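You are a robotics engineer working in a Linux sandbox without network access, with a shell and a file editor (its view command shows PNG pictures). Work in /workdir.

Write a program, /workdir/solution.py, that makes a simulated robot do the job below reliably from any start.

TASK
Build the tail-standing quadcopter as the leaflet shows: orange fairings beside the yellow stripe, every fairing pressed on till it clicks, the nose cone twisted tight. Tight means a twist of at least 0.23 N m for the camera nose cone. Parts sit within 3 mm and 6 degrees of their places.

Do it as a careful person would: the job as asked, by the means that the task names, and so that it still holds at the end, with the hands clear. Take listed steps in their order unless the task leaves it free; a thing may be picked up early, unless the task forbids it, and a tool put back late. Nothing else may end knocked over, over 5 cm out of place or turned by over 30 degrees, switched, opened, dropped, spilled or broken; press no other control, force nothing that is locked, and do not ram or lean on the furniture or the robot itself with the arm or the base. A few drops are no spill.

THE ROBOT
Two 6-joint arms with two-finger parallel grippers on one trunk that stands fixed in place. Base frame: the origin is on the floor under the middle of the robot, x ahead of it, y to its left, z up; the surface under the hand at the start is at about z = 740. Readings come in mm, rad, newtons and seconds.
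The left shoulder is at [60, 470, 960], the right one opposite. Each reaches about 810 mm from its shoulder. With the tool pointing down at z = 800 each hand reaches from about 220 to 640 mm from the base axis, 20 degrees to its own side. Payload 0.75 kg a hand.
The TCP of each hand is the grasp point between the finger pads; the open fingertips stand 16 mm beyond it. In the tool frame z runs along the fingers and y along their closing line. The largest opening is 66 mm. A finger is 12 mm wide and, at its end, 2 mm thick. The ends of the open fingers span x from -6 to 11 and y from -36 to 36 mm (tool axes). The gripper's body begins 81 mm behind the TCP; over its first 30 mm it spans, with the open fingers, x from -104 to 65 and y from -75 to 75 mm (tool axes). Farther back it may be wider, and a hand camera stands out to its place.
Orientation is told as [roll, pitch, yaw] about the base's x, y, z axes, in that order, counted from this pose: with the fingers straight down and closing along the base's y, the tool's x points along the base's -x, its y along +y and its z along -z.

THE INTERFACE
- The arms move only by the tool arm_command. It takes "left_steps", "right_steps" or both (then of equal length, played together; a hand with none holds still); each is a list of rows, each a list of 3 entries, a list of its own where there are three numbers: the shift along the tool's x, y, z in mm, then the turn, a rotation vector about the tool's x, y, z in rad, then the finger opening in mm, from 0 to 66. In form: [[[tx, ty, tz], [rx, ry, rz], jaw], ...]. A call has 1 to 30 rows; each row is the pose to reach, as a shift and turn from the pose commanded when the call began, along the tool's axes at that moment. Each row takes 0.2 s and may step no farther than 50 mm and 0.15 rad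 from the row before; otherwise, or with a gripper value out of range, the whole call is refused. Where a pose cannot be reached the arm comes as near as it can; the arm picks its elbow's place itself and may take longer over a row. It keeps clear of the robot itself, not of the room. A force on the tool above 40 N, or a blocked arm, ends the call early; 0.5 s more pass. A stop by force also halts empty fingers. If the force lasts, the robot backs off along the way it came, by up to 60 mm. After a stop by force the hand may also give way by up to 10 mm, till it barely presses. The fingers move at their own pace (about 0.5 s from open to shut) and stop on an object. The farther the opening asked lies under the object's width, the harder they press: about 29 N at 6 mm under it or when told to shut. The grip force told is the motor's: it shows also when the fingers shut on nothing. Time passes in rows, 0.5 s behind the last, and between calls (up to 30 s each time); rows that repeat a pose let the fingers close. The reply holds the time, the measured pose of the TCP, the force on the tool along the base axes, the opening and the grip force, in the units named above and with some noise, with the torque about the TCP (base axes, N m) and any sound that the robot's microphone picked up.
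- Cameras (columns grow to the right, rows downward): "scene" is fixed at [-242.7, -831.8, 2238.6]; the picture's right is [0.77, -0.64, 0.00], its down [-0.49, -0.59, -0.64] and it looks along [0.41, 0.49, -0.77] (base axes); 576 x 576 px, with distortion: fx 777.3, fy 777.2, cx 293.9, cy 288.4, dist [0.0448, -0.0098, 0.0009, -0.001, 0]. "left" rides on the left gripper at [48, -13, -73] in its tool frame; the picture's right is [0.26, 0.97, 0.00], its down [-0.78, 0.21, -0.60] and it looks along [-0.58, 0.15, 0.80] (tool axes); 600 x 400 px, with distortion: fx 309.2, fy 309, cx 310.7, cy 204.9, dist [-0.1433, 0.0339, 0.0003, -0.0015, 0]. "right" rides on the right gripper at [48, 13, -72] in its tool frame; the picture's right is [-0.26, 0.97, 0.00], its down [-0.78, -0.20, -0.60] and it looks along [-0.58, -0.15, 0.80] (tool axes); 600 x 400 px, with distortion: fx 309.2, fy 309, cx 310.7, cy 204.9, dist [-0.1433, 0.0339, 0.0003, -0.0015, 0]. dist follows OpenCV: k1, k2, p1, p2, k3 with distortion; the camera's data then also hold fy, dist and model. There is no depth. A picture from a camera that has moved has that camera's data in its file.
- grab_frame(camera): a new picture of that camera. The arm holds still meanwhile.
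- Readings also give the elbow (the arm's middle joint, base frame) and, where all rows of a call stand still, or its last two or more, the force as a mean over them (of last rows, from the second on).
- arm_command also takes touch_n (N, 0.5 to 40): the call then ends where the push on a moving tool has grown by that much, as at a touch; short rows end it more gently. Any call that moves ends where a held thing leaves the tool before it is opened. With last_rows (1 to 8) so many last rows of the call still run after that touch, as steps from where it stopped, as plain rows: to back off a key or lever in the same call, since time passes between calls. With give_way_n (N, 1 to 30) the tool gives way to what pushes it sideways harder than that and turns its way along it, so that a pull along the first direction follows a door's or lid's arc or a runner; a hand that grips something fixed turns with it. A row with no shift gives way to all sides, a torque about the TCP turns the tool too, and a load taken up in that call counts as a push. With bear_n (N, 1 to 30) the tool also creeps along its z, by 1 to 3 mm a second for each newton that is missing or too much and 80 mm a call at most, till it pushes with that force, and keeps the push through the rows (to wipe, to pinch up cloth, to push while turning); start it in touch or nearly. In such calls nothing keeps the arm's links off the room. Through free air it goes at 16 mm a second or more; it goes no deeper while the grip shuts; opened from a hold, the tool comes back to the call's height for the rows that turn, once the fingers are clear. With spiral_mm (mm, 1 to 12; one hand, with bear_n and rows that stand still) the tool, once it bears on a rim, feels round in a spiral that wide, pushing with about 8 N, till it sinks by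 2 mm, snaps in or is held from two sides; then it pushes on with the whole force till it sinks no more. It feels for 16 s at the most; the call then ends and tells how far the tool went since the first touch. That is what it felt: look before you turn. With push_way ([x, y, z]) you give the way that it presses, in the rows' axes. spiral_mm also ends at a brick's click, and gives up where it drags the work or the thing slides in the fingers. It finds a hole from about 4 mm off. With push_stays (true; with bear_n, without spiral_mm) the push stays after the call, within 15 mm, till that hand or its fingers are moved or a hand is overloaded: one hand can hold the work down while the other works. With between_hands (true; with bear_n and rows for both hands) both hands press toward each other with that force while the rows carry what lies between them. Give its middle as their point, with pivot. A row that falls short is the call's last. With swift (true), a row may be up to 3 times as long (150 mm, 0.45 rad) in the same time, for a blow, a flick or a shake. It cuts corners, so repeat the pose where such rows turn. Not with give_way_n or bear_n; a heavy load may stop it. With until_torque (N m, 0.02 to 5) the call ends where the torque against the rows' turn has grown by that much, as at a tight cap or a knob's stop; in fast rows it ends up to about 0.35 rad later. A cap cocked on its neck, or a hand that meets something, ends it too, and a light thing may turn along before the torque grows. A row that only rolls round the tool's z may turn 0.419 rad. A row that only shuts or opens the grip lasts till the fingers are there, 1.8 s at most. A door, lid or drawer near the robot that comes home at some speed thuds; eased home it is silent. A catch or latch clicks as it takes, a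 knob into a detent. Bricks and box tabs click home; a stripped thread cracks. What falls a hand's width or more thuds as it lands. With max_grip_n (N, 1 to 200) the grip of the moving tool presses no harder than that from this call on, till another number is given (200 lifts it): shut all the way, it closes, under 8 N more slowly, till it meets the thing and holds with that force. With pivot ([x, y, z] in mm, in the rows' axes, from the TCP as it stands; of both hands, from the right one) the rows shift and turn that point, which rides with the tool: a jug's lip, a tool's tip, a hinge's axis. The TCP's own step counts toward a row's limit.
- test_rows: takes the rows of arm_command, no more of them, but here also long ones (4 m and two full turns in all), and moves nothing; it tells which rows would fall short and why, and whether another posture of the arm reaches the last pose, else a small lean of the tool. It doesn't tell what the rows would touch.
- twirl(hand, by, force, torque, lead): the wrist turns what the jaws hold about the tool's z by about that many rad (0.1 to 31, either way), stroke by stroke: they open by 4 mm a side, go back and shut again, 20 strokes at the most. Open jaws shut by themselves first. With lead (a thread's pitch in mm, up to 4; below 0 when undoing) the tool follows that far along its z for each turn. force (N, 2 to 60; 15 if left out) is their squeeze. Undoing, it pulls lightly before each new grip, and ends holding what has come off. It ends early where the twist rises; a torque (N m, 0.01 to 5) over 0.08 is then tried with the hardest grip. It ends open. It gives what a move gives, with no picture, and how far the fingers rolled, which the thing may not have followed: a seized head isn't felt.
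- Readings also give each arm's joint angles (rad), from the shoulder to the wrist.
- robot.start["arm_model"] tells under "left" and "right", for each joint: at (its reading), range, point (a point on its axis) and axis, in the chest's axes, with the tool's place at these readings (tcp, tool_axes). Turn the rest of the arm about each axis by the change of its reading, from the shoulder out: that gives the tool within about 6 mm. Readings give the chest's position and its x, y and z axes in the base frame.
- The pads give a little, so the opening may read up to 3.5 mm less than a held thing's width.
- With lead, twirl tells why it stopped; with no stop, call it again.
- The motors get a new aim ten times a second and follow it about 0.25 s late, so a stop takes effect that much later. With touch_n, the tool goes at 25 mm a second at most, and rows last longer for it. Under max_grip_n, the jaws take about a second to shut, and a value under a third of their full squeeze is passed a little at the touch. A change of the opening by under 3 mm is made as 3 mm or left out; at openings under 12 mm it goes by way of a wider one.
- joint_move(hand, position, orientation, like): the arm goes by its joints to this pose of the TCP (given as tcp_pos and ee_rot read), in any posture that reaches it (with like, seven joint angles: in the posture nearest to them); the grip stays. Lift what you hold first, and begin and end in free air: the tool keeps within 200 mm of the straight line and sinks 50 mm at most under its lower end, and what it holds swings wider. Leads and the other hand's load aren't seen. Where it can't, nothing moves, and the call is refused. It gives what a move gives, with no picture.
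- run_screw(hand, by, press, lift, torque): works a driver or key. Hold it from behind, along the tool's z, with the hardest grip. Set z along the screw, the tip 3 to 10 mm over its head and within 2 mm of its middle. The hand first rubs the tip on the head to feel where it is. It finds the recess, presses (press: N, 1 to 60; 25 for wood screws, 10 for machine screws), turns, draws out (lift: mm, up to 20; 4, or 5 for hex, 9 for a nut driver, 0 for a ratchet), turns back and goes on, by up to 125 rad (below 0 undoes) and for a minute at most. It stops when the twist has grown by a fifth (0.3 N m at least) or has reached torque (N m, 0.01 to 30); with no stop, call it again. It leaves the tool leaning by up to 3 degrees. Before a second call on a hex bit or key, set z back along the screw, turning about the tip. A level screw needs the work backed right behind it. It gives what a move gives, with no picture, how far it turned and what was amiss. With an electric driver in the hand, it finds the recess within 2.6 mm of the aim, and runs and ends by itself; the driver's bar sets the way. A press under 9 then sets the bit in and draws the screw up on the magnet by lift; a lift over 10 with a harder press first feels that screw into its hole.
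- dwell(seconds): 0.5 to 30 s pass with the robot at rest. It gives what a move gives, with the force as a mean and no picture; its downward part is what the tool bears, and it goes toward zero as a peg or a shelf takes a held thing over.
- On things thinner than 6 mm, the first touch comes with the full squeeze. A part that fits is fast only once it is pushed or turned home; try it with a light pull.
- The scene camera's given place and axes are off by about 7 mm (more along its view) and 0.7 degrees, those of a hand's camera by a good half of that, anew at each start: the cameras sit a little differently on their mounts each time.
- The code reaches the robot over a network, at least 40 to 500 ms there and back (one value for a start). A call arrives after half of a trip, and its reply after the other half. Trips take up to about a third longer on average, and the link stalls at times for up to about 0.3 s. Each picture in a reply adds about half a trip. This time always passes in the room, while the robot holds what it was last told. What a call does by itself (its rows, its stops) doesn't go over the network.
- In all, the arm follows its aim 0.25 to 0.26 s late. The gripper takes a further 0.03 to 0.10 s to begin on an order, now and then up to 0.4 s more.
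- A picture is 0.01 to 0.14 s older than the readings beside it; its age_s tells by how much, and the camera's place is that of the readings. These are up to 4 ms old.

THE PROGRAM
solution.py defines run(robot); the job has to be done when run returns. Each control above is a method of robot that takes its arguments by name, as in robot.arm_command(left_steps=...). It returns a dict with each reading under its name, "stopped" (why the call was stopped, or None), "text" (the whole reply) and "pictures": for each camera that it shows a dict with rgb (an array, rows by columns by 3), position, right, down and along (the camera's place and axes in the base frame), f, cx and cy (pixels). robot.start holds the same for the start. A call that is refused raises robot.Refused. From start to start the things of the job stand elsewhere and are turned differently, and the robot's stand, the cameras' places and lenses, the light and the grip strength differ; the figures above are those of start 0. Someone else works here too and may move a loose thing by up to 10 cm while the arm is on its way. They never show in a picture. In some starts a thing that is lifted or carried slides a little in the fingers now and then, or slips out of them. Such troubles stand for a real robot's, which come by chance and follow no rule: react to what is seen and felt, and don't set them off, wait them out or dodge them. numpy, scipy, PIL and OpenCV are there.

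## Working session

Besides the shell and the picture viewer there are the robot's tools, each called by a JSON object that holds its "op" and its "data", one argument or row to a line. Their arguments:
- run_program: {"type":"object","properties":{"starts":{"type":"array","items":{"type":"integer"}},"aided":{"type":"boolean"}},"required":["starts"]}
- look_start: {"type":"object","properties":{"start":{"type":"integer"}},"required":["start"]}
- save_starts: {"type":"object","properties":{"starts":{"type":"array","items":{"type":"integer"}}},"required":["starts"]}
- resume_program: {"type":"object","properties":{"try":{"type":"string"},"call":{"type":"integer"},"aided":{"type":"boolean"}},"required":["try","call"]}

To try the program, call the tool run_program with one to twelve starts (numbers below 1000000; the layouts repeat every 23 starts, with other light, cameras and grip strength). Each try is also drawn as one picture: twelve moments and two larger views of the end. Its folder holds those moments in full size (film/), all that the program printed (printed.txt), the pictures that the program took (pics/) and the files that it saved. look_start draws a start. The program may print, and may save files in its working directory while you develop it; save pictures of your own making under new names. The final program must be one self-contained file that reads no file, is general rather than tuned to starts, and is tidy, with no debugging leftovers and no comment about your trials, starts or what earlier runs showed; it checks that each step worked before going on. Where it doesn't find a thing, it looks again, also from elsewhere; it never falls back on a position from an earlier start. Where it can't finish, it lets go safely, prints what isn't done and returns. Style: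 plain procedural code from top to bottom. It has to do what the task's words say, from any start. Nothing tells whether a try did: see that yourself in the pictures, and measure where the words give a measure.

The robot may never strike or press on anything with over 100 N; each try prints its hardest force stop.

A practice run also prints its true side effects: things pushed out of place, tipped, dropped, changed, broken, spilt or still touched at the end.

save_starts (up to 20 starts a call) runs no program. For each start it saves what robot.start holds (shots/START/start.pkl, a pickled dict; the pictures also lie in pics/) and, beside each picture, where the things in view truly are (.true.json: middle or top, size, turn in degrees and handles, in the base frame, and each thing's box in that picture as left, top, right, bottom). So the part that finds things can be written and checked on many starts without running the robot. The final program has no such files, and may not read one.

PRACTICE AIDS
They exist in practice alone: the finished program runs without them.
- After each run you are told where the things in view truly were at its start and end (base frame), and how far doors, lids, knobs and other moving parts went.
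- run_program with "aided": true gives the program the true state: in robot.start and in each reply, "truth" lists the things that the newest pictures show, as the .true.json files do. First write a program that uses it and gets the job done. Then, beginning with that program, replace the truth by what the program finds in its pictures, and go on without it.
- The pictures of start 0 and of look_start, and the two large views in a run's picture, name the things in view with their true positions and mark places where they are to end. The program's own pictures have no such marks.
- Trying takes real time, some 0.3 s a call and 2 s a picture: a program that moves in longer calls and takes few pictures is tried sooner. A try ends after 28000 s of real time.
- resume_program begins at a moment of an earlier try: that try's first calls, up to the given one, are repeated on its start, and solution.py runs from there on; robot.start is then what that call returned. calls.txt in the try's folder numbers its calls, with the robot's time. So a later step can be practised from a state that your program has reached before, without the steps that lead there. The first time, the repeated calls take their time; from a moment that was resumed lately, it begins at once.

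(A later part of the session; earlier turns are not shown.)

```bash
cd /workdir && cat src/find.py src/plan.py
```

```text
# ---------------------------------------------------------------- finding things by colour and outline

def lying(length, radius):
    return pose((-length / 2, 0, radius), Ry(np.pi / 2))


def stuffing_of(shape):
    """Points spread evenly through the inside of a body."""
    corners = np.vstack([hull[3] for hull in shape['hulls']])
    points = np.random.default_rng(0).uniform(corners.min(0), corners.max(0), (20000, 3))
    inside = [(points @ planes[:, :3].T + planes[:, 3]).max(1) < -1 for planes, _, _, _ in shape['hulls']]
    return points[np.any(inside, 0)][:200]


def kind_of(shape, tint, count, period, span, *rests):
    """period is the turn after which it looks the same (0: any), span the range of turns in which its outline is sought,
    and rests are its poses on the table, the upright one first."""
    shape['stuffing'] = stuffing_of(shape)
    return dict(shape=shape, tint=tint, count=count, period=period, span=span, rests=rests)


FULL, QUARTER_TURN = 2 * np.pi, np.pi / 2
KINDS = dict(
    jig=kind_of(JIG, 'solid', 1, FULL, 0, pose()),
    leaflet=kind_of(LEAFLET, 'solid', 1, FULL, 1.4, pose((-70, 0, 0))),
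    stand=kind_of(STAND, 'white', 1, np.pi, np.pi, pose()),
    battery=kind_of(BATTERY, 'blue', 1, np.pi / 2, np.pi / 2, pose()),
    orange=kind_of(FAIRING, 'orange', 2, 0, 0, pose()),
    cone=kind_of(CONE, 'dark', 1, FULL, 0, pose()),
    white=kind_of(FAIRING, 'white', 2, 0, 0, pose()),
    wing=kind_of(WING, 'dark', 4, FULL, FULL, pose((-45, 0, 0))),
    motor=kind_of(MOTOR, 'solid', 4, 0, 0))
TABLE_X, TABLE_Y = (240, 900), (-640, 560)
WORK_SPACE = new_shape()
add_hull(WORK_SPACE, list(itertools.product(TABLE_X, TABLE_Y, (0, 80))))


def table_grid(step):
    return np.array([(x, y, world['jig'][2, 3]) for x in np.arange(*TABLE_X, step) for y in np.arange(*TABLE_Y, step)])


def above(value, level, width):
    return np.clip((value - level) / width + 0.5, 0, 1)


def tints(view):
    """For each colour that matters, how well every pixel has it; colours are judged against that of the table."""
    if 'tints' not in view:
        level = np.log(view['tone'] + 4)
        pixels = pixels_of(view, table_grid(15))
        table = sample(level, pixels[None])[0][in_picture(view, pixels)]
        table = table[table[:, 0] - table[:, 2] < -0.12]
        if len(table) >= 40:
            world['table', view['camera']] = np.median(table, 0)
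        level -= world.get(('table', view['camera']), np.log([100, 120, 140])).astype(np.float32)
        light, warmth = level.mean(2), level[..., 0] - level[..., 2]
        lime = level[..., 1] - (level[..., 0] + level[..., 2]) / 2
        dark = above(warmth - 3 * lime - 0.15 * light, 0.24, 0.16) * above(-light, 0.2, 0.2)
        dark *= above(-warmth, -0.36, 0.12) * above(warmth, -0.2, 0.15)
        white = above(warmth, 0.17, 0.12) * above(-warmth, -0.7, 0.2) * above(light + 4 * lime, -0.65, 0.3)
        view['tints'] = dict(dark=dark, white=white, solid=np.maximum(dark, above(warmth, 0.14, 0.12)),
                             orange=above(warmth, 0.9, 0.3), blue=above(-warmth, 0.2, 0.15),
                             yellow=above(warmth, 0.9, 0.3) * above(lime, 0.12, 0.1))
    return view['tints']


def things_of(*kinds):
    return [thing for thing in world['things'] if thing['kind'] in kinds]


def thing_at(*seat):
    return next((thing for thing in world['things'] if thing['seat'] == seat), None)


def add_thing(kind, T, seat=None):
    """seat is None on the table; misses weighs the failed tries at the thing, and done tells that it is fitted for good."""
    world['things'].append(dict(kind=kind, T=T, seat=seat, misses=0.0, done=False))


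def forget(*gone):
    world['things'] = [thing for thing in world['things'] if not any(thing is lost for lost in gone)]


def missing(kind):
    return KINDS[kind]['count'] - len(things_of(kind))


def bodies_but(*left_out):
    """The jig and all known things, each as (shape, pose)."""
    things = [thing for thing in world['things'] if not any(thing is gone for gone in left_out)]
    return [(JIG, world['jig'])] + [(KINDS[thing['kind']]['shape'], thing['T']) for thing in things]


def on_level(view, pixel, height):
    """The point at this height that a pixel shows."""
    eye, ray = view['T'][:3, 3], view['T'][:3, :3] @ rays_of(view['lens'], pixel)[0]
    return eye + ray * (height - eye[2]) / min(ray[2], -1e-3)


def colour_maps(view, kind, others):
    """What each pixel is worth inside a thing's outline, and what it costs just outside."""
    free = view['free'] & (cv2.dilate(cover(view, others), np.ones((3, 3), np.uint8)) == 0)
    if view['camera'] == 'scene':
        free &= cover(view, [(WORK_SPACE, pose((0, 0, world['jig'][2, 3])))]) > 0
    tint = tints(view)[KINDS[kind]['tint']] * free
    return np.dstack([2 * tint - free, tint]).astype(np.float32)


def slide(view, shape, poses, maps, reach, size=16):
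    """Slide each pose across the table by up to reach mm. Gives the best fit of an outline to the colours, and its pose."""
    middle = apply(poses[0], middle_of(shape))
    centre = pixels_of(view, middle)
    shapes = [outlines(view, shape, T) for T in poses]
    if not all(shapes):
        return -1.0, poses[0]
    zoom = size / max(np.abs(polygon - centre).max() for polygons in shapes for polygon in polygons)
    half, rim = size + size // 8, np.ones((size // 4 + 1,) * 2, np.uint8)
    steps = int(reach * zoom * view['lens']['f'] / apply(inv(view['T']), middle)[2] + 0.7)
    patch = cv2.warpAffine(maps, np.c_[zoom * np.eye(2), half + steps - zoom * centre], (2 * (half + steps) + 1,) * 2)
    gain, loss = cv2.split(patch)
    best = (-np.inf,)
    for T, polygons in zip(poses, shapes):
        inside = filled([(polygon - centre) * zoom + half for polygon in polygons], (2 * half + 1,) * 2).astype(np.float32)
        around = cv2.dilate(inside, rim) - inside
        score = (cv2.matchTemplate(gain, inside / inside.sum(), cv2.TM_CCORR)
                 - cv2.matchTemplate(loss, around / around.sum(), cv2.TM_CCORR))
        if score.max() > best[0]:
            best = score.max(), T, np.array(np.unravel_index(score.argmax(), score.shape))[::-1] - steps
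    return best[0], pose(on_level(view, centre + best[2] / zoom, middle[2]) - middle) @ best[1]


def search(view, kind, rests):
    """Poses on the table at which the picture may show a thing of this kind that isn't known yet, with their scores."""
    shape = KINDS[kind]['shape']
    maps = colour_maps(view, kind, bodies_but()[kind == 'jig':])
    middle, extent = middle_of(shape), max(hull[2] for hull in shape['hulls'])
    step = max(60.0, 0.6 * extent)
    seen = cv2.integral(maps[..., 1])
    found = []
    for rest in rests:
        span = KINDS[kind]['span'] if rest[2, 2] > 0.9 else FULL
        yaws = np.arange(-span / 2, span / 2 + 0.01, np.pi / 9)
        for cell in table_grid(step):
            X = apply(inv(view['T']), cell + [0, 0, apply(rest, middle)[2]])
            if X[2] < max(50.0, 0.7 * np.hypot(X[0], X[1])):
                continue
            scale, centre = view['lens']['f'] / X[2], project(view['lens'], X)
            (u0, v0), (u1, v1) = np.clip([centre - 0.6 * step * scale, centre + 0.6 * step * scale], 0, maps.shape[1::-1]).astype(int)
            if seen[v1, u1] + seen[v0, u0] - seen[v0, u1] - seen[v1, u0] < 0.3 * (min(extent, 0.6 * step) * scale) ** 2:
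                continue
            score, T = slide(view, shape, [pose(cell, Rz(yaw)) @ rest for yaw in yaws], maps, 0.6 * step)
            for fine in (0.15, 0.06):
                if score > 0.1:
                    spins = [0] if len(yaws) == 1 else fine * np.array([0, -1, 1, -2, 2])
                    score, T = slide(view, shape, [turned(T, spin, middle) for spin in spins], maps, 0.3 * extent, 32)
            x, y, _ = apply(T, middle)
            if score > 0.2 and TABLE_X[0] < x < TABLE_X[1] and TABLE_Y[0] < y < TABLE_Y[1]:
                found.append((score, T))
    best = []
    for score, T in sorted(found, key=lambda entry: -entry[0]):
        if all(np.abs(gap(T, better) / [4, 4, 4, 0.1, 0.1, 0.1]).max() > 1 for _, better in best):
            best.append((score, T))
    return best[:8]


def sharpness(view, T):
    """Pixels to the millimetre at a pose."""
    return view['lens']['f'] / np.linalg.norm(T[:3, 3] - view['T'][:3, 3])


def showing(view, shape, T, others):
    """The pixels at which points spread through a body show, and what share of those points they are."""
    points = apply(T, shape['stuffing'])
    X = apply(inv(view['T']), points)
    pixels = project(view['lens'], X)
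    seen = np.flatnonzero((X[:, 2] > 0.6 * np.hypot(X[:, 0], X[:, 1])) & in_picture(view, pixels, 1))
    seen = seen[~hidden(points[seen], view['T'][:3, 3], others, 0.5)]
    return pixels[seen].round().astype(int), len(seen) / len(points)


def measure(view, kind, T, others, shift=4.0, spin=0.1, rise=0.7):
    """Lay a resting thing's edges on the picture. Adds how much of it shows, and how much of that has its colour."""
    shape = KINDS[kind]['shape']
    spread = np.diag([shift, shift, rise, 0.002, 0.002, spin if KINDS[kind]['period'] or T[2, 2] < 0.9 else 1e-4]) ** 2
    far = np.clip((1.5 * max(shift, rise) + 1) * sharpness(view, T), 2.5, 9)
    fit = match([view], shape, T, spread, others, np.geomspace(far, 1.5, 5))
    pixels, fit['shown'] = showing(view, shape, fit['T'], others)
    fit['colour'] = tints(view)[KINDS[kind]['tint']][pixels[:, 1], pixels[:, 0]].mean() if len(pixels) else 0.0
    return fit


def discover(view, kind, rests):
    """Add the thing of this kind that the picture shows best among those not yet known. Tells whether there is one."""
    best = None
    for score, T in search(view, kind, rests):
        fit = measure(view, kind, T, bodies_but(), 10.0 if kind == 'leaflet' else 4.0)
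        worth = score + fit['share'] * min(1, 0.5 + fit['shown'])
        sound = fit['share'] > 0.45 and fit['colour'] > 0.6 and worth > 0.85 and not overlaps(kind, fit['T'])
        if sound and (best is None or worth > best[0]):
            best = worth, fit
    if best:
        add_thing(kind, best[1]['T'])
        note('found', view['camera'], kind, best[1]['T'][:3, 3], best[0])
    return best is not None


def overlaps(kind, T):
    """Whether a thing at this pose would stand in another."""
    return gaps(balls_in(KINDS[kind]['shape'], T), solids_of(bodies_but())).min() < -7


# ---------------------------------------------------------------- where parts go, and how a hand gets them there

TIP = np.array([3.3, 0, 13])
LOOK_BACK = 95.0


def grip_of(points, width, openings, foot):
    """points are where the fingertips may take a part, each with a cost. width is what the jaws then read, openings are
    the roomy and the tight one to come with, and foot is the point that leads into its seat."""
    return dict(points=np.array(points, float), width=width, openings=openings, foot=np.array(foot, float))


GRIPS = dict(
    wing=grip_of([(24, 0, 26, 0), (20, 0, 37, 0.4)], 11.4, (32, 21), (2.1, 0, 0)),
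    motor=grip_of([(0, 0, 13, 0)], 12.3, (27, 20), (0, 0, MOTOR_FOOT)),
    orange=grip_of([(0, 0, 14, 0), (0, 0, 23, 1)], 33.6, (48, 41), (0, 0, 0)),
    white=grip_of([(0, 0, 14, 0), (0, 0, 23, 1)], 33.6, (48, 41), (0, 0, 0)),
    battery=grip_of([(0, 0, 58, 0), (0, 0, 66, 1)], 26.8, (46, 39), (0, 0, 0)),
    cone=grip_of([(0, 0, 22, 0), (0, 0, 33, 1), (0, 0, 43, 3)], 54.5, (66, 62), (0, 0, 0)))
# For each sort of seat, in mm above a part's place there: where its foot meets the rim, how far down it must
# come to be surely in, and how far down it must be led before it may be let go.
SEATS = dict(slot=(71, 67, 52), ring=(22.4, 18, 1), stand=(22.4, 18, 1), cap=(FLANGE_TOP, 2.8, 0), bay=(56, 52, 25), nose=(6, 4.4, 3),
             table=(0, 0, 0))


def seat_pose(seat):
    """Where a part ends in a seat."""
    sort, k = seat
    if sort == 'table':
        return pose((k[0], k[1], world['jig'][2, 3]), Rz(k[2]))
    if sort == 'stand':
        return things_of('stand')[0]['T'] @ pose((STAND_SEATS[k], 0, STAND_HEIGHT))
    if sort == 'ring':
        return levelled(thing_at('slot', k)['T'] @ pose((RING_PLACE, 0, RING_HEIGHT)))
    if sort == 'cap':
        return levelled(thing_at('ring', k)['T'])
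    if sort == 'slot':
        return world['fuselage'] @ pose(R=Rz(DIAGONALS[k])) @ pose((RAIL_PLACE, 0, SLOT_FLOOR))
    if sort == 'bay':
        return world['fuselage'] @ pose((0, 0, BAY_FLOOR), Rz(DIAGONALS[0]))
    return world['fuselage'] @ pose((0, 0, SHOULDER_RING), Rz(QUARTER_TURN))


def grasps_of(kind):
    """Tool poses in the frame of an upright part, each with a cost. Turns after which the part looks the same are left out."""
    headings = dict(wing=(0, np.pi), cone=np.arange(24) * np.pi / 12, battery=(0, -0.3, 0.3)).get(kind, (0,))
    leans = np.radians((0, 10, 20, 30, 38, 45, 51, 56, 61, 66) if kind == 'wing' else (12, 24, 33, 40, 46, 51, 56, 62, 68))
    axes = [(leaning(heading, lean), 3.0 * (kind == 'battery' and heading != 0)) for heading in headings for lean in leans]
    return [(pose(point[:3] - R @ TIP, R), point[3] + askew) for point in GRIPS[kind]['points'] for R, askew in axes]


GRASPS = {kind: grasps_of(kind) for kind in GRIPS}


def spins_of(kind):
    period = KINDS[kind]['period'] or np.pi / 18
    return np.arange(0, FULL - 0.01, period)


def backed(T, distance):
    """A tool pose drawn back along the fingers; a hand that leans far is righted a little on the way."""
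    lean = np.arccos(np.clip(-T[2, 2], -1, 1))
    return T @ pose((0, 0, -distance), Ry(0.45 * max(lean - 0.45, 0) * distance / LOOK_BACK))


def strain(q):
    """How awkward a posture is: nearly stretched, with a straight wrist, or much twisted."""
    beyond = np.maximum([0.75 - q[2], 0.55 - q[4], q[4] - 1.9, abs(q[3]) - 1.1, abs(q[5]) - 1.5], 0)
    return ((beyond / [0.22, 0.22, 0.2, 1.0, 1.0]) ** 2).sum()


def crowding(hand, q, opening, solids):
    """How tight the room around the hand is; endless where it might touch."""
    balls = balls_of(hand, q, opening)
    room = np.minimum(gaps(balls, solids), balls[:, 2] - balls[:, 3] - world['jig'][2, 3] + 0.2 * MARGINS) / MARGINS
    fingers = 2 * len(FINGER_BALLS)
    lack = np.maximum([1 - room[:fingers].min(), 1 - room[fingers:].min()], 0)
    return np.inf if lack.max() > 0.75 else 4 * (lack ** 2).sum()


def station_cost(hand, tool, rise, opening, solids, limit=np.inf):
    """The cost of working at a tool pose that the hand reaches along its fingers or from rise mm above."""
    q = joints_for(hand, tool, 602.0)
    over = None if q is None else joints_for(hand, raised(tool, rise), 602.5)
    if over is None:
        return np.inf
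    cost = max(strain(q), strain(over)) + 0.7 * (1 + tool[2, 2])
    for distance in (0, 25, 55, LOOK_BACK):
        q = joints_for(hand, backed(tool, distance), 602.0) if cost < limit else None
        if q is None:
            return np.inf
        cost += crowding(hand, q, opening, solids) * (1 if distance == 0 else 0.3)
    return cost


def best_station(hand, kind, T, grasp, rise, solids, tight):
    """The best way to have a part at T in this grasp: its cost, the turn of the part about its axis, and the jaws' opening."""
    best = np.inf, 0.0, 66
    outward = bearing(T[:3, 3] - arms[hand]['shoulder'])
    heading = bearing((T @ grasp)[:3, 1]) - np.pi / 2
    for spin in sorted(spins_of(kind), key=lambda spin: abs(wrap(heading + spin - outward))):
        if KINDS[kind]['period'] or abs(wrap(heading + spin - outward)) < 1.7:
            for opening, extra in zip(GRIPS[kind]['openings'], (0, tight)):
                if extra < best[0]:
                    cost = station_cost(hand, T @ pose(R=Rz(spin)) @ grasp, rise, opening, solids, best[0] - extra)
                    best = min(best, (cost + extra, spin, opening))
    return best


def stations(kind, T, seat, solids, holds=None, tight=1.0):
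    """The best station for each hold (hand, number of the grasp) that will do for a part's pose in a seat."""
    rim, _, free = SEATS[seat[0]]
    grasps = GRASPS[kind]
    found = {}
    for hand, number in holds or itertools.product(HANDS, range(len(grasps))):
        if np.linalg.norm(T[:3, 3] - arms[hand]['shoulder']) < 850:
            cost, spin, opening = best_station(hand, kind, raised(T, free), grasps[number][0], rim - free + 10, solids, tight)
            if cost < np.inf:
                found[hand, number] = cost + grasps[number][1], spin, opening
    return found


def least_cost(options):
    return min(options.values(), default=(np.inf,))[0]


def surroundings(*left_out, more=()):
    return solids_of(bodies_but(*left_out) + [(TRUNK, pose())] + list(more))


def pickings(thing, solids):
    return stations(thing['kind'], thing['T'], thing['seat'] or ('table',), solids)


def stopovers(thing, solids):
    """Free seats in which a part may wait for another grasp, each with a cost for nearness to other things."""
    kind = thing['kind']
    if kind == 'motor':
        seats = [('ring', k) for k in range(4) if thing_at('slot', k)] + [('stand', k) for k in range(4) if things_of('stand')]
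        return [(seat, 0.0) for seat in seats if not thing_at(*seat)]
    period = KINDS[kind]['period']
    found = []
    for x, y in itertools.product(range(295, 600, 55), range(-480, 481, 60)):
        for yaw in np.arange(0, period - 0.01, np.pi / 6) if period else [0.0]:
            seat = 'table', (x, y, yaw)
            room = gaps(balls_in(KINDS[kind]['shape'], seat_pose(seat)), solids, 70.0).min()
            if room > 22:
                found.append((seat, ((70 - room) / 45) ** 2))
    return found


def cheapest(options, count):
    """The cheapest few holds of each hand."""
    ranked = sorted(options, key=options.get)
    return [hold for hand in HANDS for hold in [hold for hold in ranked if hold[0] == hand][:count]]


def move_of(cost, thing, hold, pick, seat, place):
    return dict(cost=cost + thing['misses'], thing=thing, hand=hold[0], grasp=GRASPS[thing['kind']][hold[1]][0],
                pick=pick[1:], seat=seat, place=place[1:])


def cheapest_move(moves):
    return min(moves, key=lambda move: move['cost'], default=None)


def plan_stopover(thing, picking, onward, future=()):
    """The best move to a stopover from which one of the onward holds, each with its further cost, can take the part."""
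    kind, solids, later = thing['kind'], surroundings(thing), surroundings(thing, more=future)
    first, best = cheapest(picking, 3), None
    for stop, nearness in stopovers(thing, later):
        taking = stations(kind, seat_pose(stop), stop, later, list(onward))
        rest = nearness + min((entry[0] + onward[hold] for hold, entry in taking.items()), default=np.inf)
        if rest + least_cost(picking) + thing['misses'] < (best['cost'] - 0.05 if best else np.inf):
            putting = stations(kind, seat_pose(stop), stop, solids, first)
            best = cheapest_move([best] * bool(best) + [move_of(picking[hold][0] + entry[0] + rest, thing, hold, picking[hold], stop, entry)
                                                        for hold, entry in putting.items()])
    return best


def plan_move(things, seat):
    """The next move that brings one of the things toward the seat: straight there, or to a stopover first."""
    placing = stations(things[0]['kind'], seat_pose(seat), seat, surroundings(), tight=0.3)
    picks = [(thing, pickings(thing, surroundings(thing))) for thing in things]
    best = cheapest_move(move_of(entry[0] + placing[hold][0], thing, hold, entry, seat, placing[hold])
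                         for thing, picking in picks for hold, entry in picking.items() if hold in placing)
    thing, picking = min(picks, key=lambda pick: least_cost(pick[1]) + pick[0]['misses'])
    if least_cost(picking) + thing['misses'] + least_cost(placing) + 2.5 < (best['cost'] if best else np.inf):
        detour = plan_stopover(thing, picking, {hold: placing[hold][0] + 2.5 for hold in cheapest(placing, 3)})
        best = cheapest_move(move for move in (best, detour) if move and (move is best or move['seat'] != seat))
    return best


def finished_shapes():
    """The wings and fairings as they will stand on the fuselage."""
    wings = [seat_pose(('slot', k)) for k in range(4)]
    return [(WING, T) for T in wings] + [(FAIRING, T @ pose((RING_PLACE, 0, RING_HEIGHT))) for T in wings]


def loose_parts():
    return [thing for thing in things_of(*GRIPS) if thing['seat'] is None]


def plan_clearing(thing):
    """A move that sets a shut-in part in the open or, where no hand gets at it, the neighbour that is most in the way."""
    neighbours = [near for near in loose_parts() if near is not thing and np.linalg.norm((near['T'] - thing['T'])[:3, 3]) < 170]
    neighbours.sort(key=lambda near: (least_cost(pickings(thing, surroundings(thing, near))),
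                                      np.linalg.norm((near['T'] - thing['T'])[:3, 3])))
    moves = []
    for part in [thing] + neighbours:
        picking = pickings(part, surroundings(part))
        if picking and not (moves and least_cost(picking) > moves[0]['cost'] - 2):
            easy = [number for number, (grasp, extra) in enumerate(GRASPS[part['kind']]) if extra == 0 and -0.9 < grasp[2, 2] < -0.8]
            onward = {(hand, number): 0.0 for hand in {hold[0] for hold in picking} for number in easy[::len(easy) // 4 + 1]}
            move = plan_stopover(part, picking, onward, finished_shapes())
            if move and (part is not thing or least_cost(picking) < 4):
                return move
            moves += [move] * bool(move)
    return cheapest_move(moves)


def shut_in_part():
    """A part that can hardly be picked up once the wings stand on the fuselage, the one that is easiest now."""
    costs = []
    for thing in loose_parts():
        if thing['kind'] != 'wing':
            later = least_cost(pickings(thing, surroundings(thing, more=finished_shapes())))
            now = least_cost(pickings(thing, surroundings(thing))) if later > 2.5 else later
            if later == np.inf or later > now + 1.5:
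                costs.append((now, thing))
    return min(costs, key=lambda entry: entry[0], default=(0, None))[1]


# ---------------------------------------------------------------- travelling

def moving_balls(hand, q):
    """Spheres for the arm and for what it holds."""
    arm = arms[hand]
    balls = balls_of(hand, q, max(arm['jaw'], arm['width']))
    held = arm['held']
    return np.vstack([balls, balls_in(KINDS[held['kind']]['shape'], tool_at(hand, q) @ held['grip'])]) if held else balls


def ascent(hand, q, floor):
    """Joint vectors that lead up from q till the hand and its load are above the floor."""
    balls, T = moving_balls(hand, q), tool_at(hand, q)
    height = floor - (balls[:, 2] - balls[:, 3]).min()
    return straight(hand, T, within_reach(hand, raised(T, height), 600.0), 25.0) if height > 3 else []


def travel(hand, goal):
    """Go up, across and down to a joint vector, no higher than is needed to pass over everything."""
    arm, table = arms[hand], world['jig'][2, 3]
    solids = surroundings(arm['held'])
    apart = balls_of(other(hand), arms[other(hand)]['q'], 66)
    best = 0.0, None
    for floor in (100, 165, 220, 290):
        up, down = ascent(hand, arm['q'], table + floor), ascent(hand, goal, table + floor)
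        if up is None or down is None:
            continue
        first, last = ([arm['q']] + up)[-1], ([goal] + down)[-1]
        across = np.linspace(first, last, int(np.abs(last - first).max() / 0.04) + 2)
        room = min([30.0] + [5 * gaps(moving_balls(hand, q), solids).min() for q in up + down])
        for k, q in enumerate(across):
            balls = moving_balls(hand, q)
            spare = min(gaps(balls, solids).min(), (balls[:, 2] - balls[:, 3]).min() - table - 70,
                        (cdist(balls[:, :3], apart[:, :3]) - balls[:, 3:] - apart[:, 3]).min())
            room = min(room, spare * (2 if k in (0, len(across) - 1) else 1))
        if room > best[0]:
            best = room, up + [first, last] + down[::-1] + [goal]
        if room > 20:
            break
    note('travel', floor, best[0])
    return best[1] is not None and drive(hand, best[1], 35.0 if arm['held'] else 45.0)


def rest_posture(hand, eye):
    """A posture beside the table in which the arm hides least of it from the eye."""
    rays = unit(table_grid(50) - eye)

    def shade(q):
        balls = balls_of(hand, q, 66)
        return (np.linalg.norm(np.cross(rays[:, None], balls[:, :3] - eye), axis=2) < balls[:, 3] + 15).any(1).sum() + abs(q[0])

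    side = np.sign(arms[hand]['shoulder'][1])
    return min((np.array([side * swing, tilt, 2.15, 0, 1.3, 0]) for swing in (0.3, 0.6, 0.9, 1.2) for tilt in (-0.75, -0.45)), key=shade)


def park(hand):
    return np.abs(arms[hand]['q'] - arms[hand]['rest']).max() < 0.1 or travel(hand, arms[hand]['rest'])
```

```bash
cd /workdir && cat src/watch.py src/task.py
```

```text
# ---------------------------------------------------------------- keeping track of things

def flattened(thing):
    """A thing's pose, put back on the table's level."""
    T = thing['T']
    rest = max(KINDS[thing['kind']]['rests'], key=lambda rest: rest[2, :3] @ T[2, :3])
    level = levelled(T @ inv(rest))
    level[2, 3] = world['jig'][2, 3]
    return level @ rest


def motors_on_stand():
    return [thing for thing in things_of('motor') if thing['seat'] and thing['seat'][0] == 'stand']


def fits(fit):
    return fit['share'] > 0.4 and fit['colour'] > 0.55


def recheck(view, thing):
    """Measure a thing on the table anew if the picture shows enough of it, and forget it if it isn't there."""
    kind, others = thing['kind'], bodies_but(thing)
    shown = showing(view, KINDS[kind]['shape'], thing['T'], others)[1]
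    if shown < (0.6 if kind == 'leaflet' else 0.3) or sharpness(view, thing['T']) < 0.3:
        return
    fit = measure(view, kind, flattened(thing), others)
    note('recheck', kind, gap(fit['T'], thing['T'])[[0, 1, 2, 5]], fit['share'], fit['colour'], shown)
    if fits(fit):
        thing.update(T=fit['T'], view=view)
        for motor in motors_on_stand() if kind == 'stand' else ():
            motor['T'] = seat_pose(motor['seat'])
    elif shown > 0.6 or fit['colour'] < 0.3:
        forget(thing, *(motors_on_stand() if kind == 'stand' else ()))


def measure_seated(view, kind, seat, T, others):
    """The best fit of a part in a seat, at its place or as far above it as it may have stuck."""
    shift, spin = dict(slot=(0.5, 0.025), bay=(0.6, 0.02), nose=(0.8, 0.2), stand=(2.0, 0)).get(seat[0], (1.5, 0))
    best = measure(view, kind, T, others, shift, spin, 1.0)
    for height in np.arange(4, SEATS[seat[0]][0] + 2, 4) if best['share'] < 0.6 else ():
        fit = measure(view, kind, raised(seat_pose(seat), height), others, shift, spin, 2.0)
        if fit['share'] > best['share'] + 0.15 and fit['count'] > best['count']:
            best = fit
    note('seated', kind, seat, gap(best['T'], seat_pose(seat))[[0, 1, 2, 5]], best['share'], best['colour'], best['shown'])
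    return best


def remeasure(view, thing):
    """Measure a seated part anew. Tells whether it is there, or gives None if the picture can't tell."""
    others = bodies_but(thing)
    if showing(view, KINDS[thing['kind']]['shape'], thing['T'], others)[1] < (0.15 if thing['kind'] == 'motor' else 0.3):
        return None
    fit = measure_seated(view, thing['kind'], thing['seat'], thing['T'], others)
    if fits(fit):
        thing.update(T=fit['T'], view=view)
    return fits(fit)


def remeasure_fuselage(view):
    """The fuselage has a little play in the jig, so its place is taken anew from every close picture."""
    guess = nudged(world['fuselage'], 0.3 * gap(world['jig'] @ pose(R=Rz(world['stripe'])), world['fuselage']))
    top = np.eye(6)
    top[:3, 3:] = np.cross([0, 0, FUSELAGE_TOP], np.eye(3)).T
    spread = top @ np.diag([0.5, 0.5, 0.25, 0.001, 0.001, 0.01]) ** 2 @ top.T
    fit = match([view], FUSELAGE, guess, spread, bodies_but(), (4, 3, 2, 1.5))
    note('fuselage', apply(fit['T'], [0, 0, FUSELAGE_TOP]) - apply(world['jig'], [0, 0, FUSELAGE_TOP]), fit['share'], fit['count'])
    if fit['share'] > 0.5 and fit['count'] > 60:
        world['fuselage'] = fit['T']


def observe(view):
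    """Bring the list of things on the table up to date with a picture."""
    for thing in sorted(world['things'], key=lambda thing: -sharpness(view, thing['T'])):
        if thing['seat'] is None and (view['camera'] in HANDS or 'view' not in thing):
            recheck(view, thing)
    for kind in KINDS:
        while kind != 'jig' and missing(kind) and discover(view, kind, KINDS[kind]['rests']):
            pass
    for seat in [('stand', k) for k in range(4) if things_of('stand')] + [('ring', k) for k in range(4) if thing_at('slot', k)]:
        if missing('motor') and not thing_at(*seat) and sharpness(view, seat_pose(seat)) > 0.8:
            if showing(view, MOTOR, seat_pose(seat), bodies_but())[1] > 0.2:
                fit = measure_seated(view, 'motor', seat, seat_pose(seat), bodies_but())
                if fits(fit) and fit['share'] > 0.5:
                    add_thing('motor', fit['T'], seat)


def take_turn(hand):
    """Get the other arm out of the way."""
    return park(other(hand))


def outlooks(point, distance, hands, shape=None, T=None, others=()):
    """Postures from which a hand's camera sees a point, or the body around it: the easy and unhindered ones first."""
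    solids, found = surroundings(), []
    for hand in hands:
        outward = bearing(point - arms[hand]['shoulder'])
        for swing, dip in itertools.product((0, -0.45, 0.45, -0.9, 0.9), (1.05, 0.85, 0.65, 0.45)):
            tool = viewpoint(hand, point, outward + swing, dip, distance)
            q = joints_for(hand, tool, 598.0)
            if q is not None and tool[2, 3] > world['jig'][2, 3] + 90:
                points = point[None] if shape is None else apply(T, shape['stuffing'][::5])
                blocked = hidden(points, (tool @ camera_mount(hand))[:3, 3], bodies_but() if shape is None else others).mean()
                cost = strain(q) + 3 * crowding(hand, q, 66, solids) + 5 * blocked + (dip - 0.85) ** 2 + 0.3 * swing ** 2
                if cost < np.inf:
                    found.append((cost + 1.0 * (hand != hands[0]), hand, q))
    return [entry[1:] for entry in sorted(found, key=lambda entry: entry[0])]


def look_from(hand, q):
    """A picture from this posture with the fingers out of the way, or None."""
    if not arms[hand]['held']:
        arms[hand]['jaw'] = 66.0
    return look(hand) if take_turn(hand) and travel(hand, q) else None


def nearest_hands(point):
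    return sorted(HANDS, key=lambda hand: np.linalg.norm(point - arms[hand]['shoulder']))


def look_over(point, distance=330.0, choice=0):
    """Look at a place on the table with the nearer hand, and note what is there."""
    found = outlooks(np.array([point[0], point[1], world['jig'][2, 3] + 20]), distance, nearest_hands(np.r_[point[:2], 0]))
    view = look_from(*found[choice % len(found)]) if found else None
    if view:
        observe(view)


def seek(kinds, near):
    """Look for the missing things of these kinds, first near a place and then from ever more places."""
    places = [np.array((x, y)) for x in (350, 530, 700) for y in range(-450, 451, 180)]
    places.sort(key=lambda place: np.linalg.norm(place - near[:2]))
    tour = [(near, 250.0, 0), None, (near, 250.0, 5)] + [(place, 330.0, 0) for place in places] + [(place, 240.0, 6) for place in places]
    for stop in tour:
        if not any(missing(kind) for kind in kinds):
            return True
        if stop:
            look_over(*stop)
        elif park('left') and park('right'):
            observe(look('scene'))
    return not any(missing(kind) for kind in kinds)


def inspect(hand, thing, view=None):
    """Whether a seated part is there, judged from this picture or, if that leaves doubt, from better places."""
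    if view and remeasure(view, thing):
        return True
    shape = KINDS[thing['kind']]['shape']
    middle = apply(thing['T'], middle_of(shape))
    for hand, q in outlooks(middle, 180.0, (hand, other(hand)), shape, thing['T'], bodies_but(thing))[:7:3]:
        view = look_from(hand, q)
        if view and remeasure(view, thing):
            return True
    return False


# ---------------------------------------------------------------- getting ready

def find_jig():
    """The jig as the scene camera shows it, with both arms out of the way."""
    for _ in range(3):
        view = look('scene')
        for score, T in search(view, 'jig', KINDS['jig']['rests'])[:2]:
            fit = max((measure(view, 'jig', T @ pose(R=Rz(yaw)), (), 5.0, 0.1) for yaw in np.arange(-3, 4) * np.pi / 14),
                      key=lambda fit: fit['count'])
            note('scene jig', fit['T'][:3, 3], bearing(fit['T'][:3, 0]), score, fit['share'])
            if score > 0.4 and fit['share'] > 0.35:
                world['first_jig'] = world['jig'] = pose([*fit['T'][:2, 3], TABLE_HEIGHT], levelled(fit['T'])[:3, :3])
                world['spread'] = np.diag(np.r_[ARM_ERRORS, ARM_ERRORS, 15, 15, 3, 0.06] ** 2)
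                observe(view)
                return True
    return False


def stripe_votes(view):
    """For each quarter turn of the fuselage, how well the picture shows the yellow stripe where it would then be."""
    votes = []
    for k in range(4):
        points = apply(world['jig'] @ pose(R=Rz(k * QUARTER_TURN)), [(-28.5, y, z) for y in (-3, 3) for z in range(76, 123, 5)])
        pixels = pixels_of(view, points)
        seen = pixels[in_picture(view, pixels) & ~hidden(points, view['T'][:3, 3], [(JIG, world['jig'])], 0.4)].round().astype(int)
        votes.append((2 * tints(view)['yellow'][seen[:, 1], seen[:, 0]] - 1).sum())
    return np.array(votes)


def learn_arm(hand):
    """Look at the jig from the postures that tell most about this arm's errors. Gives the votes for the stripe, or None."""
    tried, votes = [], []
    solids = surroundings()
    while len(votes) < 8 and len(tried) < 14:
        target = world['jig'][:3, 3] + [0, 0, 100]
        outward, best = bearing(target - arms[hand]['shoulder']), (-np.inf,)
        choices = ((-0.8, -0.4, 0, 0.4, 0.8), (0.45, 0.7, 0.95), (190, 240), (-1.2, -0.6, 0, 0.6, 1.2))
        for choice in itertools.product(*choices if votes else ((0, -0.3, 0.3), (0.7, 0.9), (240, 290), (0,))):
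            tool = viewpoint(hand, target, outward + choice[0], *choice[1:])
            q = joints_for(hand, tool, 595.0)
            if q is not None and choice not in tried and q[4] > 0.25 and tool[2, 3] > target[2] + 75:
                gain = np.linalg.slogdet(jig_spread(hand, q))[1] if votes else 0
                if gain > best[0] and gaps(balls_of(hand, q, 66), solids).min() > 25:
                    best = gain, choice, q
        if len(best) == 1:
            break
        tried.append(best[1])
        view = look_from(hand, best[2])
        if view and sight_jig(view):
            votes.append(stripe_votes(view))
    return np.sum(votes, 0) if len(votes) >= 5 else None


def get_ready(robot):
    """Find the jig, learn both arms' errors on it, and find the parts. Tells whether the work can begin."""
    begin(robot)
    for hand in HANDS:
        arms[hand]['rest'] = rest_posture(hand, np.array(robot.start['pictures']['scene']['position']))
        drive(hand, [arms[hand]['q'] - [0, 0.15, 0, 0, 0, 0], arms[hand]['rest']])
    if not find_jig():
        return False
    votes = np.zeros(4)
    for hand in HANDS[::-1]:
        seen = learn_arm(hand)
        if seen is None:
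            return False
        votes += seen
        side = np.sign(arms[hand]['shoulder'][1])
        for x, y in ((600, 130), (430, 200), (560, 350)):
            look_over((x, side * y))
    note('stripe', votes)
    world['stripe'] = votes.argmax() * QUARTER_TURN
    world['fuselage'] = world['jig'] @ pose(R=Rz(world['stripe']))
    for kind in list(KINDS)[1:]:
        seek([kind], (things_of('stand')[0]['T'] if kind == 'motor' and things_of('stand') else world['jig'])[:3, 3])
    return True


# ---------------------------------------------------------------- taking and fitting one part

def holding(hand):
    held = arms[hand]['held']
    return bool(held) and abs(arms[hand]['width'] - GRIPS[held['kind']]['width']) < 4


def regard_held(hand):
    """Measure how the held part sits in the fingers. Gives the picture."""
    view, thing, tool = look(hand), arms[hand]['held'], tool_pose(hand)
    shape, grip = KINDS[thing['kind']]['shape'], thing['grip']
    local = dict(view, T=inv(tool) @ view['T'])
    others = [(body, inv(tool) @ T) for body, T in bodies_but(thing)]
    lever = np.eye(6)
    lever[:3, 3:] = np.cross(TIP - grip[:3, 3], np.eye(3)).T
    spread = lever @ np.diag([1.5, 0.6, 1.5, 0.015, 0.05, 0.015]) ** 2 @ lever.T
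    best = match([local], shape, grip, spread, others, (9, 7, 5, 4, 3, 2, 1.5))
    if best['share'] < 0.8 * thing.get('clear', 0.7):
        for drop, tilt in itertools.product((-3, 0, 3, 6, 10), (0, -0.15, 0.15, -0.3, 0.3)):
            start = pose(TIP - drop * tool[2, :3], Ry(tilt)) @ pose(-TIP) @ grip
            fit = match([local], shape, start, spread, others, (8, 5, 3, 2, 1.5))
            if fit['count'] > 1.1 * best['count'] and fit['share'] > best['share']:
                best = fit
    note('held', thing['kind'], gap(inv(grip) @ best['T'], pose()), best['share'], best['count'])
    if best['share'] > 0.3:
        thing.update(grip=best['T'], T=tool @ best['T'], clear=best['share'])
    return view


def let_go(hand, opening, seat):
    """Open the fingers and draw them back."""
    thing = arms[hand]['held']
    thing.update(T=tool_pose(hand) @ thing['grip'], seat=seat)
    arms[hand]['held'] = None
    set_jaw(hand, opening)
    withdraw(hand)


def withdraw(hand):
    start = tool_pose(hand)
    for _ in range(2):
        if glide(hand, backed(start, LOOK_BACK), 15.0):
            break


def give_up_lost(hand):
    """The part has left the fingers: get clear and look for it."""
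    thing, place = arms[hand]['held'], tool_pose(hand)[:3, 3]
    note('LOST', thing['kind'], place)
    let_go(hand, GRIPS[thing['kind']]['openings'][0], None)
    forget(thing)
    observe(look(hand))
    seek([thing['kind']], place)


def sighted(hand, thing):
    """Take a picture of the thing that the hand is about to grip. Tells whether it is still there."""
    view = look(hand)
    if thing['seat'] is None or thing['seat'][0] == 'stand':
        observe(view)
    if not any(thing is known for known in world['things']):
        return False
    if thing['kind'] == 'cone' and thing['seat'] is None:
        face_cone(view, thing)
    if thing['seat'] and remeasure(view, thing) is False:
        forget(thing)
        return False
    return thing.get('view') is view


def face_cone(view, cone):
    """Only its lens tells how the cone is turned, so all turns are tried."""
    others = bodies_but(cone)
    trials = [measure(view, 'cone', turned(cone['T'], angle), others, 0.5, 0.15) for angle in np.arange(20) * np.pi / 10]
    cone['T'] = max(trials, key=lambda fit: fit['count'])['T']


def pick(move):
    """Come up to a part, looking at it twice on the way, grip it and lift it clear. Tells whether it is held."""
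    hand, thing, (spin, opening) = move['hand'], move['thing'], move['pick']
    kind, seat, planned = thing['kind'], thing['seat'] or ('table',), thing['T']
    grasp = pose(R=Rz(spin)) @ move['grasp']
    q = joints_for(hand, backed(levelled(planned) @ grasp, LOOK_BACK), 603.0)
    arms[hand]['jaw'] = 66.0
    if not (take_turn(hand) and travel(hand, q)):
        return False
    for distance in (40, 0):
        if not sighted(hand, thing):
            return False
        goal = levelled(thing['T']) @ grasp
        moved = gap(thing['T'], planned)
        if np.linalg.norm(moved[:3]) > 25 or abs(moved[5]) > 0.35 or station_cost(hand, goal, 10, opening, surroundings(thing)) == np.inf:
            note('replan', kind, moved)
            return False
        arms[hand]['jaw'] = opening
        if not glide(hand, raised(backed(goal, distance), 0 if distance else 5)):
            withdraw(hand)
            return False
    if not hover(hand, goal, TIP, 1.1, 4, 5.0):
        withdraw(hand)
        return False
    before = tool_pose(hand)
    set_jaw(hand, 0)
    grip = inv(before) @ thing['T']
    if kind in ('wing', 'battery'):
        grip = pose(TIP, turn(np.cross(grip[:3, 1] * np.sign(grip[1, 1]), [0, 1, 0])) if abs(grip[1, 1]) > 0.7
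                    else turn(np.cross(grip[:3, 0] * np.sign(grip[1, 0]), [0, 1, 0]))) @ pose(-TIP) @ grip
    grip[1, 3] -= apply(grip, (move['grasp'] @ np.r_[TIP, 1])[:3])[1]
    thing.update(grip=grip, seat=('hand', hand), clear=0.7)
    arms[hand]['held'] = thing
    note('gripped', kind, hand, arms[hand]['width'], world['reply'][hand + '_grasp_force'])
    if holding(hand):
        glide(hand, raised(tool_pose(hand), SEATS[seat[0]][0] + 16), 5.0)
    return holding(hand)


def tool_for(hand, target):
    """The tool pose that puts the held part at a pose."""
    return target @ inv(arms[hand]['held']['grip'])


def foot_height(hand, seat):
    """How far the held part is above its place in the seat."""
    thing = arms[hand]['held']
    foot = GRIPS[thing['kind']]['foot']
    return apply(tool_pose(hand) @ thing['grip'], foot)[2] - apply(seat_pose(seat), foot)[2]


def regard_seat(hand, seat):
    """Measure the held part and, in the same picture, what it is to go into."""
    view = regard_held(hand)
    if seat[0] in ('slot', 'bay', 'nose'):
        remeasure_fuselage(view)
    elif seat[0] in ('ring', 'cap'):
        remeasure(view, thing_at('slot' if seat[0] == 'ring' else 'ring', seat[1]))
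    else:
        observe(view)


def enter(hand, seat, spin):
    """Bring the held part's foot into the mouth of a seat, feeling around if it lands on the rim. Tells whether it is in."""
    thing = arms[hand]['held']
    rim, inside, _ = SEATS[seat[0]]
    foot = GRIPS[thing['kind']]['foot']
    for k in range(14):
        aside = 0.45 * np.sqrt(max(k - 1, 0)) * np.array([np.cos(2.4 * k), np.sin(2.4 * k), 0])
        goal = tool_for(hand, pose(aside + [0, 0, rim + 3]) @ seat_pose(seat) @ pose(R=Rz(spin)))
        if not (glide(hand, raised(goal, 9)) and hover(hand, goal, apply(thing['grip'], foot), 0.55, 7)
                and lower(hand, foot_height(hand, seat) - inside + 4)):
            if not holding(hand):
                return False
            glide(hand, raised(tool_pose(hand), 8))
        regard_seat(hand, seat)
        miss = apply(tool_pose(hand) @ thing['grip'], foot) - apply(seat_pose(seat), foot)
        note('probe', seat, k, miss, world['reply'][hand + '_wrist_force'])
        if miss[2] < inside and np.hypot(*miss[:2]) < 3:
            return True
    return False


def lead_down(hand, seat, opening):
    """Lead the part on down as far as the fingers have room."""
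    solids, start, depth = surroundings(arms[hand]['held']), tool_pose(hand), 0
    while depth < foot_height(hand, seat) + 1:
        q = joints_for(hand, raised(start, -depth - 2), 604.0)
        if q is None or crowding(hand, q, opening, solids) > 2.2:
            break
        depth += 2
    if depth:
        lower(hand, depth)


def press(hand):
    """Push the held fairing down, ever harder, till it is heard to snap on."""
    base, point = arms[hand]['aim'].copy(), arms[hand]['held']['grip'][:3, 3]
    for force in (8, 14, 19, 24, 28, 32):
        ran = bear(hand, force, point, base)
        snapped = 'snap' in world['heard'] or 'click' in world['heard']
        note('press', force, world['heard'][:30], world['reply'][hand + '_wrist_force'])
        if snapped or not ran:
            break
    if ran:
        bear(hand, 0, point, base)
    return snapped


def place(move):
    """Carry the held part to the seat of a move, fit it and check it. Tells whether it is in the seat."""
    hand, thing, seat, (spin, opening) = move['hand'], move['thing'], move['seat'], move['place']
    rim, _, free = SEATS[seat[0]]
    over = tool_for(hand, raised(seat_pose(seat) @ pose(R=Rz(spin)), rim + 12))
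    q = joints_for(hand, within_reach(hand, backed(over, 45)), 603.0)
    if q is None or not travel(hand, q) or not holding(hand):
        return False
    regard_seat(hand, seat)
    if seat[0] == 'table':
        goal = tool_for(hand, seat_pose(seat) @ pose(R=Rz(spin)))
        if gaps(balls_in(KINDS[thing['kind']]['shape'], seat_pose(seat)), surroundings(thing)).min() < 10:
            return False
        if not (glide(hand, raised(goal, 15)) and glide(hand, raised(goal, 4), 3.0) and lower(hand, foot_height(hand, seat) + 2)):
            return False
        let_go(hand, opening, None)
        observe(look(hand))
        return True
    world['snapped'] = False
    if not enter(hand, seat, spin):
        return False
    lead_down(hand, seat, opening)
    snapped = seat[0] != 'cap' or press(hand)
    note('release', seat, foot_height(hand, seat))
    let_go(hand, opening, seat)
    thing['T'] = raised(seat_pose(seat) @ pose(R=Rz(spin)), 3 * (seat[0] == 'nose'))
    if not inspect(hand, thing, look(hand)):
        forget(thing)
    thing['done'] = snapped and (thing['T'] - seat_pose(seat))[2, 3] < (4.5 if seat[0] == 'nose' else 2)
    return True


def carry_out(move):
    """Make one move. Whatever goes wrong, the hand ends empty and the list of things is up to date."""
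    hand, thing = move['hand'], move['thing']
    note('MOVE', thing['kind'], hand, move['seat'], move['cost'], np.degrees(np.arccos(-move['grasp'][2, 2])))
    if not (pick(move) and place(move)):
        thing['misses'] += 0.5
    for _ in range(3):
        if holding(hand):
            set_aside(hand)
    if arms[hand]['held']:
        give_up_lost(hand)


def set_aside(hand):
    """Put the held part in the nearest free place."""
    thing = arms[hand]['held']
    glide(hand, raised(tool_pose(hand), 20), 5.0)
    solids, moves = surroundings(thing), []
    for stop, nearness in stopovers(thing, solids):
        rim, _, free = SEATS[stop[0]]
        cost, spin, opening = best_station(hand, thing['kind'], seat_pose(stop), inv(thing['grip']), rim - free + 10, solids, 0.3)
        if cost < np.inf:
            cost += nearness + np.linalg.norm((seat_pose(stop) - tool_pose(hand))[:3, 3]) / 300
            moves.append(dict(cost=cost, hand=hand, thing=thing, seat=stop, place=(spin, opening)))
    return bool(moves) and place(cheapest_move(moves))


def fill(kind, seat):
    """Get a part of this kind fitted in the seat, by as many moves as it takes."""
    for _ in range(10):
        occupant = thing_at(*seat)
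        if occupant and occupant['done']:
            return True
        spare = [thing for thing in things_of(kind) if thing['seat'] not in world['filled'] and not thing['done']]
        spare = [thing for thing in things_of(kind) if thing['seat'] not in world['filled']]
        if not spare:
            if not seek([kind], world['jig'][:3, 3]) and not things_of(kind):
                return False
            continue
        move = plan_move([occupant] if occupant else spare, seat) or plan_clearing(spare[0])
        if move is None:
            return False
        carry_out(move)
    return bool(thing_at(*seat)) and thing_at(*seat)['done']


# ---------------------------------------------------------------- the job

def make_room():
    """Before anything is built, set the parts in the open that the quadcopter would shut in."""
    for _ in range(8):
        thing = shut_in_part()
        move = thing and plan_clearing(thing)
        if not move:
            return
        carry_out(move)


def steps():
    """The leaflet's steps as (kind, seat); within each step the seats far from the robot come first."""
    far_first = sorted(range(4), key=lambda k: -seat_pose(('slot', k))[:2, 3] @ [1, 0.1])
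    return ([('wing', ('slot', k)) for k in far_first] + [('motor', ('ring', k)) for k in far_first]
            + [('orange' if np.cos(DIAGONALS[k]) < 0 else 'white', ('cap', k)) for k in far_first]
            + [('battery', ('bay', 0)), ('cone', ('nose', 0))])
```

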